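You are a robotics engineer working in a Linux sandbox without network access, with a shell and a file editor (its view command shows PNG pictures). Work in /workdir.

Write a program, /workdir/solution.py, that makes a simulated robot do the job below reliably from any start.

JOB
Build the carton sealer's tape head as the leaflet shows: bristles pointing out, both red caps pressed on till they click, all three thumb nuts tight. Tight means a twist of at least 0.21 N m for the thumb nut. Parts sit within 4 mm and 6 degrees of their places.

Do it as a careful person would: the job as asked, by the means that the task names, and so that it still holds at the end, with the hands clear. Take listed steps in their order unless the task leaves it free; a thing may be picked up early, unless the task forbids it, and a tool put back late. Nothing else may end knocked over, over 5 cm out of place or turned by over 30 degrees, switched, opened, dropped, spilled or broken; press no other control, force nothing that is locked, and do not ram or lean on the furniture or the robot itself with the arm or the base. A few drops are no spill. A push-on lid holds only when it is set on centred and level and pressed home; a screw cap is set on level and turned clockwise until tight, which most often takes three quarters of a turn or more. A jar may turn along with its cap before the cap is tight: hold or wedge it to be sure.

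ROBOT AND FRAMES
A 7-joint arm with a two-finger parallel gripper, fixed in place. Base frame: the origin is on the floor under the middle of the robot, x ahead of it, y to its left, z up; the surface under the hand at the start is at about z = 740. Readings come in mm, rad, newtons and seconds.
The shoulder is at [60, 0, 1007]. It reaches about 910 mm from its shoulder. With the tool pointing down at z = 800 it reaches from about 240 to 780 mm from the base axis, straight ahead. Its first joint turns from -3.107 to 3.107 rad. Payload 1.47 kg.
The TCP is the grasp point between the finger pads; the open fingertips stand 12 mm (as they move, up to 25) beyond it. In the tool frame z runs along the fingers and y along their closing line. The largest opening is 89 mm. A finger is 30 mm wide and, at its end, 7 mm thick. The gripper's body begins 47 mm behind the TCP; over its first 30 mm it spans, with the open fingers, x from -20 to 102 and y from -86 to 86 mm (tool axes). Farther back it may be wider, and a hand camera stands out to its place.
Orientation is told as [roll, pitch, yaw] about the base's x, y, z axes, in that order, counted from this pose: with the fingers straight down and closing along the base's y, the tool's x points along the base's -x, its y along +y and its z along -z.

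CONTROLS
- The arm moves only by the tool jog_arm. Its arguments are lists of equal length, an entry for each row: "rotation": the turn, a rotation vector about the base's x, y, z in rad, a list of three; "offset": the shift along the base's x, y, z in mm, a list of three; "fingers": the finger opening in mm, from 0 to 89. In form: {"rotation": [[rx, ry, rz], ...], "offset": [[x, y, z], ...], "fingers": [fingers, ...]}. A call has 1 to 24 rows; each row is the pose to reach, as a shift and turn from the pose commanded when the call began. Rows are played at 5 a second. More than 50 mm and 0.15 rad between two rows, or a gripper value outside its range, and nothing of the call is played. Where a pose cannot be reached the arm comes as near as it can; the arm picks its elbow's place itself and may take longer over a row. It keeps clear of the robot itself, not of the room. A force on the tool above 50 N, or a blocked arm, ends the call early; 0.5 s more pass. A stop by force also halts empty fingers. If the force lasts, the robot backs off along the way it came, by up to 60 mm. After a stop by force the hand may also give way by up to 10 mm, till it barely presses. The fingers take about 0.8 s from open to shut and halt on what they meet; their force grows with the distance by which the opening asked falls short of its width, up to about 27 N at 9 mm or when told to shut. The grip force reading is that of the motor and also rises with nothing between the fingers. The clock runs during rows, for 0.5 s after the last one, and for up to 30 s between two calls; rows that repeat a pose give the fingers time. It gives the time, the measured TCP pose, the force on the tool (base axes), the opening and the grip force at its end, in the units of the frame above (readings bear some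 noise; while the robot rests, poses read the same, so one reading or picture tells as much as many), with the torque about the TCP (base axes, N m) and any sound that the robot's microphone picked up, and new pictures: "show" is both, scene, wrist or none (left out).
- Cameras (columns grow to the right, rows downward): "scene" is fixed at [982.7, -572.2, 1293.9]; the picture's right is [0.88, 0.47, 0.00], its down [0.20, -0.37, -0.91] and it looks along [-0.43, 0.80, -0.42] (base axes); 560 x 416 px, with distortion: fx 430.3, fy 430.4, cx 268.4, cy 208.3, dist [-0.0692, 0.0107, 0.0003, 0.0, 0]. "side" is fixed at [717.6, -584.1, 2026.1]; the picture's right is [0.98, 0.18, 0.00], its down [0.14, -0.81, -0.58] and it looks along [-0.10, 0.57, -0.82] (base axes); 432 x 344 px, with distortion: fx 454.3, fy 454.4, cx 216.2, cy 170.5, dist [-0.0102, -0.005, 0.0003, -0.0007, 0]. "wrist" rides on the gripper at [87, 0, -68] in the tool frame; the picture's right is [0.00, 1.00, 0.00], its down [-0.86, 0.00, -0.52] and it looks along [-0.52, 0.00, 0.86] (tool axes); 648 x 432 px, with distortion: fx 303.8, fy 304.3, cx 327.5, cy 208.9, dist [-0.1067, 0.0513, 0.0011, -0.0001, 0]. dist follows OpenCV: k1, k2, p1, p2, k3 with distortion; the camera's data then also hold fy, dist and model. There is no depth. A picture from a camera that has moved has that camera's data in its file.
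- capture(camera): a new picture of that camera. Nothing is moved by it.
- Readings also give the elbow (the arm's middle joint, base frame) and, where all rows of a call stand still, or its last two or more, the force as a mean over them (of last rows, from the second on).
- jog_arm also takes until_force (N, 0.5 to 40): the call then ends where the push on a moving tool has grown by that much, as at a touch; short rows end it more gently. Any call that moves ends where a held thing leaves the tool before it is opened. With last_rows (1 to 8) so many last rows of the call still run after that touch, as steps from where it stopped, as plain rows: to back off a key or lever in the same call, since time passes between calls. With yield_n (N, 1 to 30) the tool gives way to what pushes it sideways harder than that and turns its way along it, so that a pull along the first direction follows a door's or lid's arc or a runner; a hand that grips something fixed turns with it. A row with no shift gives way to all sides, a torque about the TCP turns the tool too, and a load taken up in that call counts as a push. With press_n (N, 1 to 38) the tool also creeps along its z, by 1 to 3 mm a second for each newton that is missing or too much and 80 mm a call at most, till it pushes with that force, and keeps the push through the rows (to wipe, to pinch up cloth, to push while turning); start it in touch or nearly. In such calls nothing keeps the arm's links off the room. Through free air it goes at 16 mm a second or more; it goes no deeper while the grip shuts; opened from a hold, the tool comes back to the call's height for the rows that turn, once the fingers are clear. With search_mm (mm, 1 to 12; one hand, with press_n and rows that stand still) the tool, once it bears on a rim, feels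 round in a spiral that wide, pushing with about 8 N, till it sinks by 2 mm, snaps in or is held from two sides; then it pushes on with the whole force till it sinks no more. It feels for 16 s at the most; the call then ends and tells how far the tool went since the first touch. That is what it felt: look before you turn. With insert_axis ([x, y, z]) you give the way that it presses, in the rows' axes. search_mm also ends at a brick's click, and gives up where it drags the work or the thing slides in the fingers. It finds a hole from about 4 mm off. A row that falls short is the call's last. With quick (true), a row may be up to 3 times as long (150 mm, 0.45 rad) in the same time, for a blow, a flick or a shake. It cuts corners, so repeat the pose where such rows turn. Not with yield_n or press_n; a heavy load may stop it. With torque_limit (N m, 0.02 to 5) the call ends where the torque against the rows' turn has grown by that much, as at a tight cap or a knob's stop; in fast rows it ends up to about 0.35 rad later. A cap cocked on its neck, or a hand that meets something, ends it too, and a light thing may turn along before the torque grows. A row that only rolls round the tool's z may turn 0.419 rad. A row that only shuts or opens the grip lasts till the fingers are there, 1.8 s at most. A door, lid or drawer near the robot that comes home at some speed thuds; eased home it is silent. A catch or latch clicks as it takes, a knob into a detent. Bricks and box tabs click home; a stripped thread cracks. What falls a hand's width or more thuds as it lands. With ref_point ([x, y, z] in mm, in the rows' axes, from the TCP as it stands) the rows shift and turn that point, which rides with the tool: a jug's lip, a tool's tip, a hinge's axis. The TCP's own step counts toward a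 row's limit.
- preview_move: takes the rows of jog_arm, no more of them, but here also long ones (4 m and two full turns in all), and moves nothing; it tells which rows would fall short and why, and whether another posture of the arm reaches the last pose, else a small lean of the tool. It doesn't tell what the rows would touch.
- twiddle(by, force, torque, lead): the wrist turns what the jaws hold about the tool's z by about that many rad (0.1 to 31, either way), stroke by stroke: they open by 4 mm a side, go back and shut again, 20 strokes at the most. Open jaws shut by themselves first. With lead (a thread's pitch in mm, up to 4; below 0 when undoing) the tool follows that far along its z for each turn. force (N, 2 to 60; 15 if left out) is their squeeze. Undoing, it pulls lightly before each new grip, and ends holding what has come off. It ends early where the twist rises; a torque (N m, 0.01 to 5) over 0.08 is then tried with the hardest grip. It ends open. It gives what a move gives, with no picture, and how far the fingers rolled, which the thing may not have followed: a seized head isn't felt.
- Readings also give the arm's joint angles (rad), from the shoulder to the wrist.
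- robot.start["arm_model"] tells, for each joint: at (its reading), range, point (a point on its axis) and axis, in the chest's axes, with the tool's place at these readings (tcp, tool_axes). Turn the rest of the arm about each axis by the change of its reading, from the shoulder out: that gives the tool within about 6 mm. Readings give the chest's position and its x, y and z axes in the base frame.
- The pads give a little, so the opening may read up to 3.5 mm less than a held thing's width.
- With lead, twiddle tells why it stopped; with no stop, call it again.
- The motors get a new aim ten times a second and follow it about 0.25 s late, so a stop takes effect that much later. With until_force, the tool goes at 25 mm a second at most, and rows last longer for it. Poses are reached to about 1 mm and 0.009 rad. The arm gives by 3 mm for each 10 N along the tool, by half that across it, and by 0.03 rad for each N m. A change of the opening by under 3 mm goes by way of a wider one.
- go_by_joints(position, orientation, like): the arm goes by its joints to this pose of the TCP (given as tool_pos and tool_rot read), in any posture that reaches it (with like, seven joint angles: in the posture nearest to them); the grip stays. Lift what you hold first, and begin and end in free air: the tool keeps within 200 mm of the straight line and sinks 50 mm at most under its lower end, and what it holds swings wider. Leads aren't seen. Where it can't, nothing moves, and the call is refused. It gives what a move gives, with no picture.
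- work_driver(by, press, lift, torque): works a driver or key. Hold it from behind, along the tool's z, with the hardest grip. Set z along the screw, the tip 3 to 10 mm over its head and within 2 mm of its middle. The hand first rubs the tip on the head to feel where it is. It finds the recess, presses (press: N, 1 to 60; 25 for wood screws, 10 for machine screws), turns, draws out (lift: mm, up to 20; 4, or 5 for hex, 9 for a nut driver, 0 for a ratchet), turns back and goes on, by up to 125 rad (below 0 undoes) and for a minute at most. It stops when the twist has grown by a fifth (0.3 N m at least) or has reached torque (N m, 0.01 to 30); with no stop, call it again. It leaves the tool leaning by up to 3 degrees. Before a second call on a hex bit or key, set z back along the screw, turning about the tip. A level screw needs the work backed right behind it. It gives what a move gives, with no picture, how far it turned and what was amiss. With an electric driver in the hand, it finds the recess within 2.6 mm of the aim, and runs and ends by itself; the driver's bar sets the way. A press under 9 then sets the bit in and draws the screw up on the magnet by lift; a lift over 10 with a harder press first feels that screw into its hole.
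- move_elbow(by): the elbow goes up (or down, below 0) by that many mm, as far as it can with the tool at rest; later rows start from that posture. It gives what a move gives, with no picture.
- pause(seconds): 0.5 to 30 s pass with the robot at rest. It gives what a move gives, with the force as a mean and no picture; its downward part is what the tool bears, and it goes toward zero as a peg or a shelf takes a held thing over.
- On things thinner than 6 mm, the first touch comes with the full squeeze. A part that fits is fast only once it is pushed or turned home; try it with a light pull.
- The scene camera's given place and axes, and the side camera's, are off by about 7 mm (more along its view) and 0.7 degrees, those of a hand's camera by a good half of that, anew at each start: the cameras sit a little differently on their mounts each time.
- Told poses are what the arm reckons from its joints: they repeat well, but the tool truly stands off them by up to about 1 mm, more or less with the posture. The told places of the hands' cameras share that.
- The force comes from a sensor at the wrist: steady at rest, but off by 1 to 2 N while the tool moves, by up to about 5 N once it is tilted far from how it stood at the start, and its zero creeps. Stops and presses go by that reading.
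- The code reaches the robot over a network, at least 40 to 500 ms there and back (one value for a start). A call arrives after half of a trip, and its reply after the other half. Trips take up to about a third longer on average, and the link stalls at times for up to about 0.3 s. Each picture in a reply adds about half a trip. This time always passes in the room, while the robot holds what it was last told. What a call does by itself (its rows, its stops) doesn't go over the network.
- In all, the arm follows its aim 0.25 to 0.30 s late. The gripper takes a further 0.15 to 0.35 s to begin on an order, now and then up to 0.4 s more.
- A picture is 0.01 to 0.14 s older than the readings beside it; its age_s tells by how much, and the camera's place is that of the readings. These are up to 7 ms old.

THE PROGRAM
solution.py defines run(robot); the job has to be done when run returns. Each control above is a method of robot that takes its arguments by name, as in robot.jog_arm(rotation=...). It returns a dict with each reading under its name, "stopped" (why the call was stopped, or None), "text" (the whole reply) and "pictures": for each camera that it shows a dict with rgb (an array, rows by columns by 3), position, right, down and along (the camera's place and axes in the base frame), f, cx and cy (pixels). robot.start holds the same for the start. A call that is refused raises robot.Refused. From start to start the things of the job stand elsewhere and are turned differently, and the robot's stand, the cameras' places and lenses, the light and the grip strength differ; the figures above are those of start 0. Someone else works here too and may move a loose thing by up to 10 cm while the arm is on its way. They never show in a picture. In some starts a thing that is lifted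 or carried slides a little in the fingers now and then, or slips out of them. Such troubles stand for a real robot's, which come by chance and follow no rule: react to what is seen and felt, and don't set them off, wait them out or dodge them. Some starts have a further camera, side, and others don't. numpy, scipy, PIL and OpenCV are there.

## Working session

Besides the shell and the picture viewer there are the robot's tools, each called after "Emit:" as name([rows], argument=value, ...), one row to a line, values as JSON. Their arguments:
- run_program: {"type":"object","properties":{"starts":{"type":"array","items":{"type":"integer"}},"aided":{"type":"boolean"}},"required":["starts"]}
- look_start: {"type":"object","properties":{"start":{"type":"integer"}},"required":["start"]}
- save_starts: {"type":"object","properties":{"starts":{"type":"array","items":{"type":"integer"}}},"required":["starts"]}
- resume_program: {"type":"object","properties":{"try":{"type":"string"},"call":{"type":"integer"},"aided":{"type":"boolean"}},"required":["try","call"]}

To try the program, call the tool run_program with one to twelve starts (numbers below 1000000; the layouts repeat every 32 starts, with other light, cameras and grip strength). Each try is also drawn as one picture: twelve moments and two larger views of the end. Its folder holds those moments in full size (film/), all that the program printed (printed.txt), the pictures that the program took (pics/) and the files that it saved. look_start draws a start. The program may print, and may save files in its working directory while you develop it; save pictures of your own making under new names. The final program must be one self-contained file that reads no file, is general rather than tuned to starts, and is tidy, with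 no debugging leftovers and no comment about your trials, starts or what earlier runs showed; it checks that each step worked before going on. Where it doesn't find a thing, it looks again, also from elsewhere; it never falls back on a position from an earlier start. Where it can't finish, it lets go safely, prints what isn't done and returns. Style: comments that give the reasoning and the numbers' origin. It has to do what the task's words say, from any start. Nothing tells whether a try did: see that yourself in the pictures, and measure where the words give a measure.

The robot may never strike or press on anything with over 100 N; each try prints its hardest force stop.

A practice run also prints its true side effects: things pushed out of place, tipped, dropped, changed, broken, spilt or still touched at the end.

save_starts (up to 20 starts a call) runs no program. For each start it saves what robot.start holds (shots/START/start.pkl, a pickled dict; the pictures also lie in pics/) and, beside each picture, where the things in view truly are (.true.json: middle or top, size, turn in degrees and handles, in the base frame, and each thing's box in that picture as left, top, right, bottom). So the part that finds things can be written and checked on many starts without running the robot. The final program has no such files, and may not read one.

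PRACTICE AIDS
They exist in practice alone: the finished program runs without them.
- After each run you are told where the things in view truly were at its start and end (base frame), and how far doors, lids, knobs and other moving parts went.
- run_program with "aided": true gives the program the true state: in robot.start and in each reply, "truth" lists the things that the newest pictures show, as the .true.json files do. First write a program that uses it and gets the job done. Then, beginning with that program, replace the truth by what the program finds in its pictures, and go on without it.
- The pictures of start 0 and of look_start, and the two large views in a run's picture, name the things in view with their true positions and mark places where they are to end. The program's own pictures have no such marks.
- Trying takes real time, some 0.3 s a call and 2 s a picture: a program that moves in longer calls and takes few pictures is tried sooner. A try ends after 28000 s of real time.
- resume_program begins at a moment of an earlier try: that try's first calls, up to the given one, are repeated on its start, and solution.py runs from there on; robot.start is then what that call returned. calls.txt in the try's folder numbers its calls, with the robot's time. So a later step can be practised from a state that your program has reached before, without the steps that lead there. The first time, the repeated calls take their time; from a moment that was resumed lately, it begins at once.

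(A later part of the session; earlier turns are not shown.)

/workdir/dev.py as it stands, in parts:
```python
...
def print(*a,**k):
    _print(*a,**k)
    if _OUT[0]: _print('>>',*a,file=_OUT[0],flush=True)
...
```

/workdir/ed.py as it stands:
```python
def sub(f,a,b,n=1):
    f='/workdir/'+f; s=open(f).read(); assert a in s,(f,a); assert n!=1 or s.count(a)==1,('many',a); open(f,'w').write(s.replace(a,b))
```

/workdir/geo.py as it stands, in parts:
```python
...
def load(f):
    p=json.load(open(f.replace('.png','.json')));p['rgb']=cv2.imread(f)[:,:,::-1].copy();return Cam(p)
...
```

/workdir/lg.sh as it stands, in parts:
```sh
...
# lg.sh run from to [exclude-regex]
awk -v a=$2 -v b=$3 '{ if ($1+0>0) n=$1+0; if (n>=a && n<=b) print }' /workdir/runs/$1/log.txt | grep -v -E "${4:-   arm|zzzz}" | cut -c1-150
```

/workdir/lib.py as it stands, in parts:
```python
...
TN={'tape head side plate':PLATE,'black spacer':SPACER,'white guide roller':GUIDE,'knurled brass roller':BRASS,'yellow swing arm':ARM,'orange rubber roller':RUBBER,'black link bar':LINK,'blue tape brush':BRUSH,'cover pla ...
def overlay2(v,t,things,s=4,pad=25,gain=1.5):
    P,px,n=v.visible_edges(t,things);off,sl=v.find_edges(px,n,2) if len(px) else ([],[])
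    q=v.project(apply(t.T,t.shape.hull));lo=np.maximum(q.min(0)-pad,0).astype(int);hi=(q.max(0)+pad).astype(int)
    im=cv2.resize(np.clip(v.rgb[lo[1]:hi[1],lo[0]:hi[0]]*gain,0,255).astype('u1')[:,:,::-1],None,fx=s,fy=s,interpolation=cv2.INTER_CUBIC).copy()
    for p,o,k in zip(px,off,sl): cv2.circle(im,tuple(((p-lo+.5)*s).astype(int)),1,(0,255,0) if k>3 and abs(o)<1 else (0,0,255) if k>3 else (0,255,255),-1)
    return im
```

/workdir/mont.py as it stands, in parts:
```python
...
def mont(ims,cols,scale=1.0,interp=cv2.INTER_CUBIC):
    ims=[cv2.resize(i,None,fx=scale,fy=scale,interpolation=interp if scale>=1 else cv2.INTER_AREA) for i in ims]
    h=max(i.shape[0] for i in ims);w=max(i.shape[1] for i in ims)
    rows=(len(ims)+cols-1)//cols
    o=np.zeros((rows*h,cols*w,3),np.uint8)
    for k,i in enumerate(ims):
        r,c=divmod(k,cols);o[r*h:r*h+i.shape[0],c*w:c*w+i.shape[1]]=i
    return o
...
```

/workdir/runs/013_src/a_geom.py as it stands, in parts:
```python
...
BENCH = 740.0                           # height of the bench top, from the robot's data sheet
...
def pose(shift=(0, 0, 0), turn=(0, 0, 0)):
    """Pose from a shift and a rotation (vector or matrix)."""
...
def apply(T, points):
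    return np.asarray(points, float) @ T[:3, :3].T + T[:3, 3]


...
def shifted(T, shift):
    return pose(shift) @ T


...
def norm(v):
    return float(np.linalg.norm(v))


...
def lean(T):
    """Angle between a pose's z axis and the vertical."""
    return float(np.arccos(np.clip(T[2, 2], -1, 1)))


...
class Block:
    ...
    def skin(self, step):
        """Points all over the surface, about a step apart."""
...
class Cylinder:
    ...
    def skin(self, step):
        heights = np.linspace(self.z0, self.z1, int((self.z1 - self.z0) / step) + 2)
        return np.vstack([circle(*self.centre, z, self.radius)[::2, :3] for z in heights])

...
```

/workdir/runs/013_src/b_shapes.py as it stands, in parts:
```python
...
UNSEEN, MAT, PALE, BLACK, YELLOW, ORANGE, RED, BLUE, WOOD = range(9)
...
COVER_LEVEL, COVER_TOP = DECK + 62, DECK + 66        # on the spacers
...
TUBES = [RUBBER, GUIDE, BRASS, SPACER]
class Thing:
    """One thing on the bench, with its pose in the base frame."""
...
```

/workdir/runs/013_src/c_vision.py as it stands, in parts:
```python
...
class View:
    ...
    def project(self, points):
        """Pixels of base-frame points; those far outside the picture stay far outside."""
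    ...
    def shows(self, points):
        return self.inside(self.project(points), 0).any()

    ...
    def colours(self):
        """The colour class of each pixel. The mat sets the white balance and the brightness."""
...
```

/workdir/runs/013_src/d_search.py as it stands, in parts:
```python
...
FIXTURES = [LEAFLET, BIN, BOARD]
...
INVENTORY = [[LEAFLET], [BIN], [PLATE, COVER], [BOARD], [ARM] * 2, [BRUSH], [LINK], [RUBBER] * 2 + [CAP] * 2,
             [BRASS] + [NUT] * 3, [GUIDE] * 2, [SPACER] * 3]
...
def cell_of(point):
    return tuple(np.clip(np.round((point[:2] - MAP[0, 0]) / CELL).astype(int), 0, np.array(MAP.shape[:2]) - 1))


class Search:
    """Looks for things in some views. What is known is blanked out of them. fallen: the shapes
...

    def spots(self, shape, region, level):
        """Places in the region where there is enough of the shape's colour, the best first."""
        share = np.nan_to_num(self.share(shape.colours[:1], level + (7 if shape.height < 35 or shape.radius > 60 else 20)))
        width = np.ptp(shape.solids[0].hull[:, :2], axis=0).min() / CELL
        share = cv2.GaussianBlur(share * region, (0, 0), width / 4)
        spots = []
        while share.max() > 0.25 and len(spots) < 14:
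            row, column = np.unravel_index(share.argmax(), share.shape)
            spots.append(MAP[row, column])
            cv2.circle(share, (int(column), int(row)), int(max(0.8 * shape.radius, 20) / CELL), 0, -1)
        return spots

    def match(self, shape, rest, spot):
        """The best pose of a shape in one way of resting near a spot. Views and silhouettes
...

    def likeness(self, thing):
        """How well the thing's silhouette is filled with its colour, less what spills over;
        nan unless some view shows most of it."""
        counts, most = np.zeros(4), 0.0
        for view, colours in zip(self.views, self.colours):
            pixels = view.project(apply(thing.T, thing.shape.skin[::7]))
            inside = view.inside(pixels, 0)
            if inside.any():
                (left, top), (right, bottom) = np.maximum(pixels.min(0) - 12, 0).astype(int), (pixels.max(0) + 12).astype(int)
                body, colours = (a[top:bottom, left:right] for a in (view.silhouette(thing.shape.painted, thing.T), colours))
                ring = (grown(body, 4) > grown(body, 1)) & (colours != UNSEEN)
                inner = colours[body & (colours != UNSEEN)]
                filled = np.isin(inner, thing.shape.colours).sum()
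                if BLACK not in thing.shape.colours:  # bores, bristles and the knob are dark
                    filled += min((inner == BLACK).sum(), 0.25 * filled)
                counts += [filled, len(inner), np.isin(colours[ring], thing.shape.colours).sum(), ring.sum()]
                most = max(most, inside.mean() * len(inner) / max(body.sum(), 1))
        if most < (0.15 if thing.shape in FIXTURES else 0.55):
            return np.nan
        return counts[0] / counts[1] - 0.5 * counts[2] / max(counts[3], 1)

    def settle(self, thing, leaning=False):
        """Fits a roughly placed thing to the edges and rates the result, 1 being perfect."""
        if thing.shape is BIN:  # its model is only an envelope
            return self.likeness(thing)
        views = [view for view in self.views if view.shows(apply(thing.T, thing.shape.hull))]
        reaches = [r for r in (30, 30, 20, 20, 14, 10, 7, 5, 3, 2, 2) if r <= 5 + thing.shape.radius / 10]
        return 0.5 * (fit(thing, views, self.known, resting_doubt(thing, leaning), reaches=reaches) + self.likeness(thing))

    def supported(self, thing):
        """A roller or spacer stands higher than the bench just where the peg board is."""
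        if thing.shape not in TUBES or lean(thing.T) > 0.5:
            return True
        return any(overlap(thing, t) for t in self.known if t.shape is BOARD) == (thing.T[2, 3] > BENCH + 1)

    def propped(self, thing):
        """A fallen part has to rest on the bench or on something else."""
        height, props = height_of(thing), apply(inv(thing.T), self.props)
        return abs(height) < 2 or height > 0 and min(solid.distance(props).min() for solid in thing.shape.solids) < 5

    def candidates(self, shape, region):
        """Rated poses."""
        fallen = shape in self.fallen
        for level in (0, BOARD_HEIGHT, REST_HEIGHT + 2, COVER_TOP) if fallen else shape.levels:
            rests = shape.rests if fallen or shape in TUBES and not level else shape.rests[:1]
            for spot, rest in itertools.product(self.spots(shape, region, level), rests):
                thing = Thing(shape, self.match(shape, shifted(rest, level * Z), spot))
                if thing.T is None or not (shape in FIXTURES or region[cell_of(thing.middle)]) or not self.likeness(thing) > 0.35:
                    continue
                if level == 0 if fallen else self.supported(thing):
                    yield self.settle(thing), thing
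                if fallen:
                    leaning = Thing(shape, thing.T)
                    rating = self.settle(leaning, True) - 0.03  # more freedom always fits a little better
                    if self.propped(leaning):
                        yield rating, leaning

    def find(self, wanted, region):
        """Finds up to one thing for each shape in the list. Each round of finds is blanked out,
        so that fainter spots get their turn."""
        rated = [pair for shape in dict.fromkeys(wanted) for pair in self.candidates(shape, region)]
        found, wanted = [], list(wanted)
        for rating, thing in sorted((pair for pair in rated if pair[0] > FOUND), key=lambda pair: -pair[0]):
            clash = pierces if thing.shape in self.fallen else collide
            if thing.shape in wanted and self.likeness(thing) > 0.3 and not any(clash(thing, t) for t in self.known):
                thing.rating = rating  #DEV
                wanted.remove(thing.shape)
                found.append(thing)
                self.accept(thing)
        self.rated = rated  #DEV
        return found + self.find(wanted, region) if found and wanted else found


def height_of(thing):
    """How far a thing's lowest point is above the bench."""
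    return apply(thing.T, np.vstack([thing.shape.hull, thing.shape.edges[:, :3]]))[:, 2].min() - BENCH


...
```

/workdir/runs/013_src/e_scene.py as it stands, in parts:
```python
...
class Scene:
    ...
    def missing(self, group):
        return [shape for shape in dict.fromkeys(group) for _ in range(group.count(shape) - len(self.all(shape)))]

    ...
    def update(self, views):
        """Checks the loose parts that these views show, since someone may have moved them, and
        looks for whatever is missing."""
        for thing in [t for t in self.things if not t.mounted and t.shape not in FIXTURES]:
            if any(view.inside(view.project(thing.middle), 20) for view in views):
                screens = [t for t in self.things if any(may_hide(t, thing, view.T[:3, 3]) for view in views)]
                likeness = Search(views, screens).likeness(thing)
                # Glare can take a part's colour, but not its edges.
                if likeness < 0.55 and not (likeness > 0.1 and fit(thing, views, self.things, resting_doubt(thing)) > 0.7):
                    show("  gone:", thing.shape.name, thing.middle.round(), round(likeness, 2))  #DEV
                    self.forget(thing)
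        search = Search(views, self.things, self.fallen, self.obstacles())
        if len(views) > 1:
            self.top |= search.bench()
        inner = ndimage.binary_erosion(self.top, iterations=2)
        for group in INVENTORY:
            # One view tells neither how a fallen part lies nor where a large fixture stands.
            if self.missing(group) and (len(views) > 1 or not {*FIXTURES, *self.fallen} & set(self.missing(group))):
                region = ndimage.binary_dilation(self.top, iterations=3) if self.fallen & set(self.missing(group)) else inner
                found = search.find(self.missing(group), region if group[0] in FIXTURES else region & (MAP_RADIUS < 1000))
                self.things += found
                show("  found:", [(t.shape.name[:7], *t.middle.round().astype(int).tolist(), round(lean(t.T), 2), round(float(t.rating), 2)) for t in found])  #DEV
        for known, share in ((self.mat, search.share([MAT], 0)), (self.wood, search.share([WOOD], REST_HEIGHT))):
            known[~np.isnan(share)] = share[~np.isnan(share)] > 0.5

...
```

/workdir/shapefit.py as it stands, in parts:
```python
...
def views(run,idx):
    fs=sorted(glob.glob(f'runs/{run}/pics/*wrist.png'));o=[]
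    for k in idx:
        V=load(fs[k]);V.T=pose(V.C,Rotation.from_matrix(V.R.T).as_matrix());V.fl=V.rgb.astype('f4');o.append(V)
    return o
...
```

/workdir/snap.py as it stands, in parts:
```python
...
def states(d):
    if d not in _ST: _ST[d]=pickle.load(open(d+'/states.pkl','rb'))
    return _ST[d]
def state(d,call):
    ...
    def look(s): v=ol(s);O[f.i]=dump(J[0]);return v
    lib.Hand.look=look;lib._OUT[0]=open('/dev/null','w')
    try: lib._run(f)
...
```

View /workdir/v/a.png

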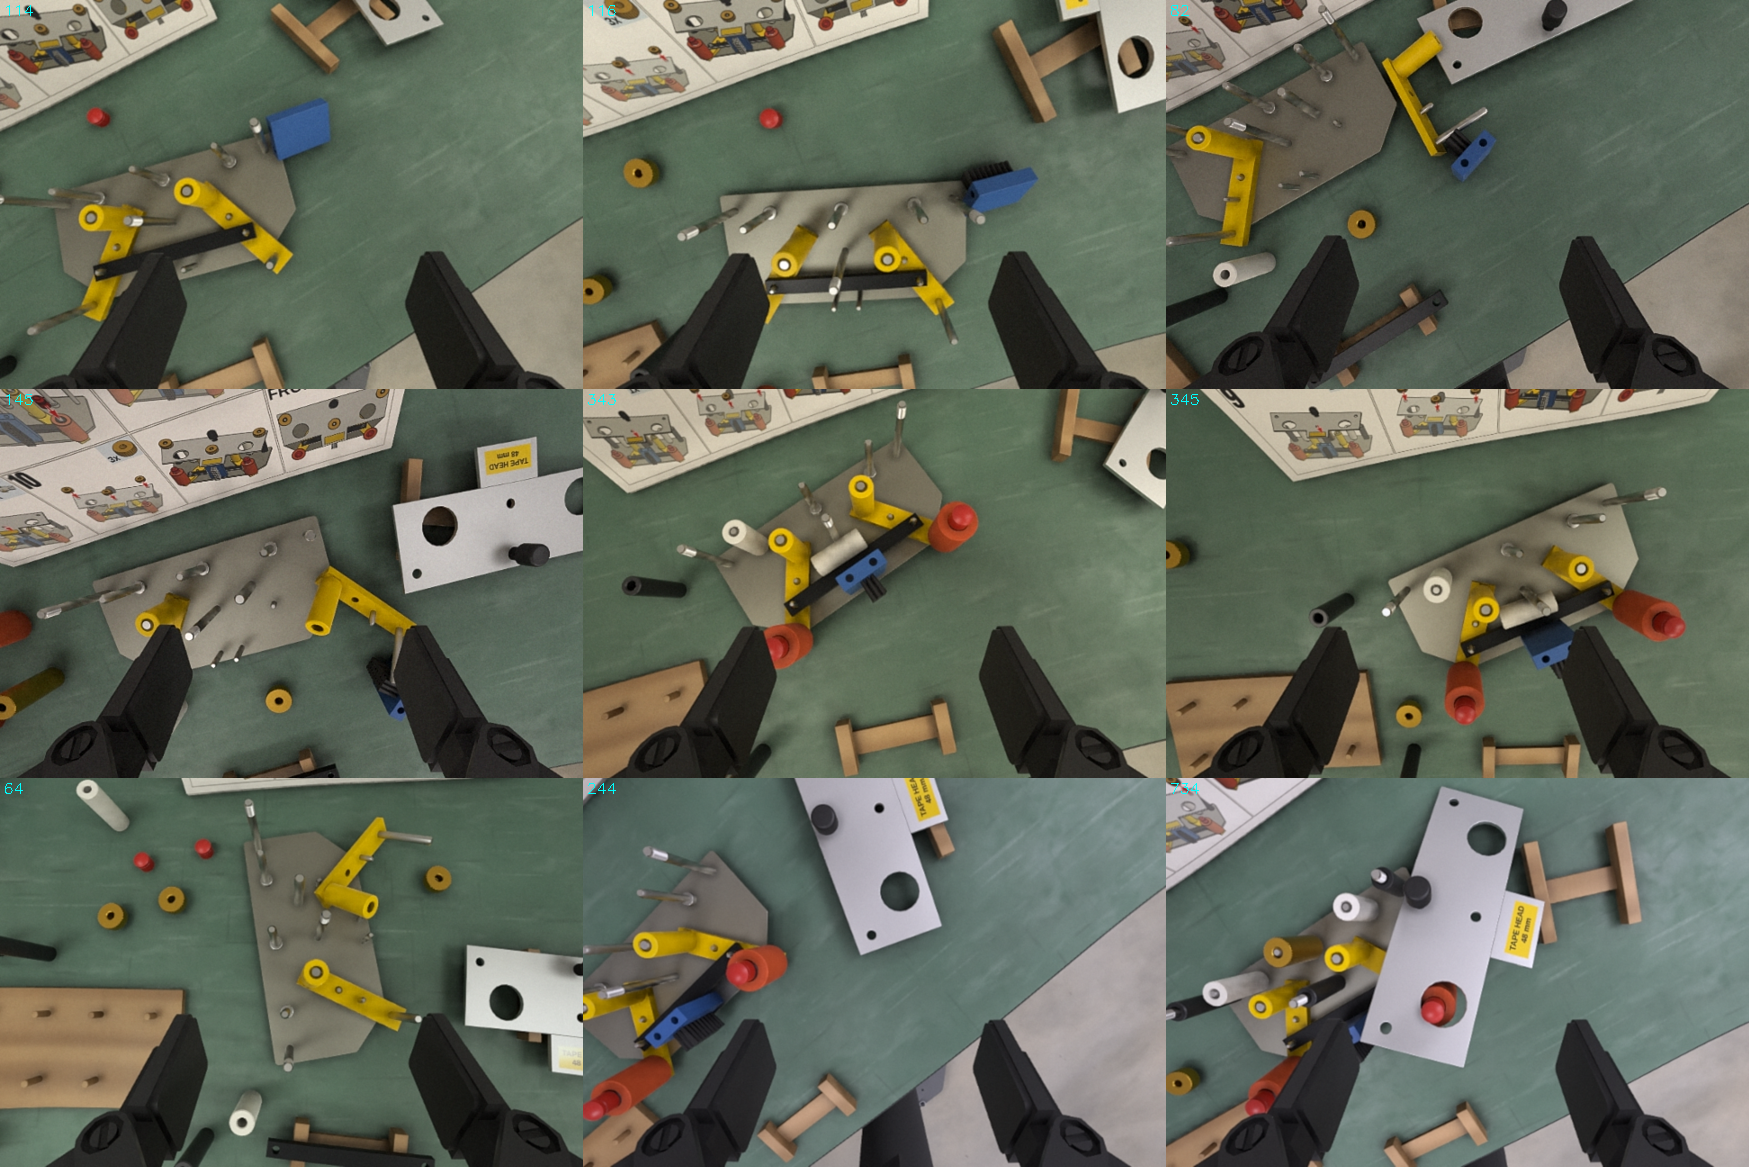

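```bash
cd /workdir && export OMP_NUM_THREADS=1 OPENBLAS_NUM_THREADS=1
python3 - <<'E'
from ed import sub
s=open('/workdir/src/d_search.py').read()
a=s.index('    def candidates(');b=s.index('    def find(')
s=s[:a]+'''    def candidates(self, shape, region):
        """Rated poses."""
        fallen = shape in self.fallen
        for level in shape.levels:
            rests = shape.rests if (fallen or shape in TUBES) and not level else shape.rests[:1]
            for spot, rest in itertools.product(self.spots(shape, region, [level]), rests):
                thing = Thing(shape, self.match(shape, shifted(rest, level * Z), spot))
                if thing.T is not None and (shape in FIXTURES or region[cell_of(thing.middle)]):
                    if self.likeness(thing) > 0.35 and self.supported(thing):
                        yield self.settle(thing), thing
        for spot in self.spots(shape, region, (0, 20, 45, COVER_TOP))[:5] if fallen else ():
            for T in self.tumbled(shape, spot):
                thing = Thing(shape, T)
                if region[cell_of(thing.middle)] and self.likeness(thing) > 0.35:
                    rating = self.settle(thing, True) - 0.03  # more freedom always fits a little better
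                    if self.propped(thing):
                        yield rating, thing

'''+s[b:]
open('/workdir/src/d_search.py','w').write(s)
sub('src/d_search.py','''    def spots(self, shape, region, level):
        """Places in the region where there is enough of the shape's colour, the best first."""
        share = np.nan_to_num(self.share(shape.colours[:1], level + (7 if shape.height < 35 or shape.radius > 60 else 20)))
''','''    def spots(self, shape, region, levels):
        """Places in the region where there is enough of the shape's colour, the best first."""
        body = 7 if shape.height < 35 or shape.radius > 60 else 20
        share = np.max([np.nan_to_num(self.share(shape.colours[:1], level + body)) for level in levels], axis=0)
''')
sub('src/d_search.py','''    def likeness(self''','''    def tumbled(self, shape, spot):
        """The likeliest poses near a spot, any way up. The views are thrown into a grid in space,
        and a swarm of poses climbs to where the shape's surface lies most in its colours."""
        cell = max(1.5, shape.radius / 28)
        size = np.array([4 * shape.radius + 20] * 2 + [140]) // cell
        corner = np.r_[spot - cell * size[:2] / 2, BENCH - 2 * cell]
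        grid = corner + cell * np.moveaxis(np.indices(size.astype(int), np.float32), 0, -1)
        showing = [i for i, view in enumerate(self.views) if view.shows(np.r_[spot, BENCH + 20])]
        showing.sort(key=lambda i: norm(self.views[i].T[:3, 3] - np.r_[spot, BENCH]))
        seen = np.array([cv2.remap(self.colours[i], self.views[i].project(grid.reshape(len(grid), -1, 3)).astype(np.float32),
                                   None, cv2.INTER_NEAREST) for i in showing[:5]]).reshape(-1, *grid.shape[:3])
        dice, layers = np.random.default_rng(0), []
        for solid in shape.painted:
            own = np.isin(seen, shape.colours if solid.colour in shape.colours else solid.colour)
            merit = (own + 0.6 * (seen == UNSEEN)).sum(0) ** 2  # squared, so that the views have to agree
            merit[:, :, :2] = 0
            points = solid.skin(shape.radius / 8)
            layers.append((merit, dice.choice(points, 90 // len(shape.painted)) - shape.middle))
        if not layers[0][0].any():
            return []
        weights = layers[0][0].ravel() ** 4
        turns = Rotation.random(4096, dice).as_matrix()
        middles = dice.choice(grid.reshape(-1, 3), len(turns), p=weights / weights.sum())
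        middles = middles - np.einsum("nij,nj->ni", turns, dice.choice(layers[0][1], len(turns)))
        for count, rounds, stride in ((4096, 5, 4), (1024, 16, 2.5), (256, 40, 1.5), (64, 80, 0.7)):
            volumes = [ndimage.gaussian_filter(merit, 0.6 * stride) for merit, _ in layers]
            turns, middles, scores = turns[:count], middles[:count], np.full(count, -1.0)
            for scale in [0] + [stride * cell] * rounds:
                steps = scale * dice.normal(size=(count, 6)) * dice.random((count, 1))
                new_turns = Rotation.from_rotvec(2 * steps[:, 3:] / shape.radius).as_matrix() @ turns
                new_middles, new_scores = middles + steps[:, :3], 0
                for volume, (_, points) in zip(volumes, layers):
                    cells = (new_turns @ points.T + (new_middles - corner)[:, :, None]) / cell
                    new_scores += ndimage.map_coordinates(volume, cells.swapaxes(0, 1), order=1).sum(1)
                better = new_scores > scores
                turns[better], middles[better], scores[better] = new_turns[better], new_middles[better], new_scores[better]
            turns, middles = turns[np.argsort(-scores)], middles[np.argsort(-scores)]
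        poses = []
        for T in (pose(middle, turn) @ pose(-shape.middle) for middle, turn in zip(middles, turns)):
            if len(poses) < 10 and not any(same_pose(shape, T, other) for other in poses):
                poses.append(T)
        return poses

    def likeness(self''')
sub('src/d_search.py','''def height_of(''','''def same_pose(shape, A, B):
    """Whether the edges would pull a shape from both poses to the same one."""
    axes = slice(2 if shape.round else 0, 3)
    return norm(apply(A, shape.middle) - apply(B, shape.middle)) < 5 and any(
        norm((A @ flip - B)[:3, axes]) < 0.3 for flip in shape.flips)


def height_of(''')
sub('src/e_scene.py','''                region = ndimage.binary_dilation(self.top, iterations=3) if self.fallen & set(self.missing(group)) else inner
''','''                # A fallen part may overhang the bench's edge, but the floor passes for a pale or black one.
                astray = self.fallen & set(self.missing(group)) and group[0].colours[0] not in (PALE, BLACK)
                region = ndimage.binary_dilation(self.top, iterations=3) if astray else inner
''')
E
cat > t_drop.py <<'E'
"""t_drop.py rundir[:call]... : the search after each fall"""
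from snap import *
import re
O=[];lib._OUT[0]=open('/dev/null','w')
for a in sys.argv[1:]:
    d=a.split(':')[0];log=open(d+'/log.txt').read();ks=sorted(states(d))
    drops=[int(c) for c in a.split(':')[1:]] or [int(m) for m in re.findall(r'(\d+) TROUBLE.*\n>>.*left the tool',log)]
    for c in drops:
        cs=[k for k in ks if k>c][:3]
        if len(cs)<3: continue
        j,V=state(d,cs[-1]);vs=[V[k] for k in cs];old=list(j.scene.things);t0=time.time();miss=[s.name for g in INVENTORY for s in j.scene.missing(g)];j.scene.update(vs)
        new=[t for t in j.scene.things if t not in old];tr=[t for k in cs for t in V.L[k][2].get('truth',[])];out=[]
        for t in new:
            e=min([(round(norm(t.middle-u['middle' if 'middle' in u else 'centre']),1),u.get('tilt')) for u in tr if TN.get(u['name']) is t.shape],default=None)
            out.append(f'{t.shape.name} {t.rating:.2f} lean {np.degrees(lean(t.T)):.0f} h {height_of(t):.1f} err {e}')
            v=min(vs,key=lambda v:norm(v.project(t.middle)-(324,150)))
            try: O.append(cv2.putText(cv2.resize(overlay2(v,t,j.scene.things,gain=1.2),(300,300)),f'{d[14:]}:{c}',(3,15),0,.5,(255,255,0)))
            except Exception: pass
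        print(d[5:],c,miss,f'{time.time()-t0:.0f}s',*out,flush=True)
if O: cv2.imwrite('v/a.png',mont(O,5))
E
ls runs/013*/states.pkl; pgrep -f snap.py; python3 -c "
import pickle;L=pickle.load(open('runs/013_start11/log.pkl','rb'));print(L[64][2]['truth'][1])"; timeout 400 python3 t_drop.py runs/013_start11 runs/013_start10 runs/013_start7
```

```text
5079
5086
5087
{'name': 'black spacer', 'centre': [521.0, 295.0, 771.0], 'size': [18.0, 18.0, 62.0], 'yaw': -155.0, 'tilt': 0, 'foot_top_z': [740.0, 802.0]}ls: cannot access 'runs/013*/states.pkl': No such file or directory
Traceback (most recent call last):
  File "/workdir/t_drop.py", line 6, in <module>
    d=a.split(':')[0];log=open(d+'/log.txt').read();ks=sorted(states(d))
                                                              ~~~~~~^^^
  File "/workdir/snap.py", line 18, in states
    if d not in _ST: _ST[d]=pickle.load(open(d+'/states.pkl','rb'))
                                        ~~~~^^^^^^^^^^^^^^^^^^^^^^
FileNotFoundError: [Errno 2] No such file or directory: 'runs/013_start11/states.pkl'
```

```bash
cd /workdir && cat /tmp/snap.log; ps aux | grep -E "python|snap" | head; ls runs; wc -l src/*.py
```

```text
agent     5079  0.0  0.0   3528  2408 ?        S    22:12   0:00 xargs -P 2 -L1 sh -c RUN=runs/013_src/chaos.txt SRC=runs/013_src python3 snap.py runs/013_start$0 $1
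agent     5185  0.0  0.0   4320  2656 ?        S    22:14   0:00 grep -E python|snap
003_start2
004_start2
005_start2
006_start2
007_start0
007_start1
007_start13
007_start16
007_start17
007_start4
007_start5
007_start8
008_start3
008_start4
009_start14
009_start2
009_start3
009_start4
010_start1
010_start14
010_start2
010_start3
010_start4
010_start5
011_src
011_start0
011_start1
011_start12
011_start13
011_start14
011_start16
011_start19
011_start23
011_start26
011_start30
011_start4
011_start5
012_start3
013_src
013_start10
013_start11
013_start15
013_start6
013_start7
013_start9
  196 src/a_geom.py
  147 src/b_shapes.py
  241 src/c_vision.py
  264 src/d_search.py
   87 src/e_scene.py
  125 src/f_hand.py
  149 src/g_plan.py
  530 src/h_job.py
   17 src/z_run.py
 1756 total
```

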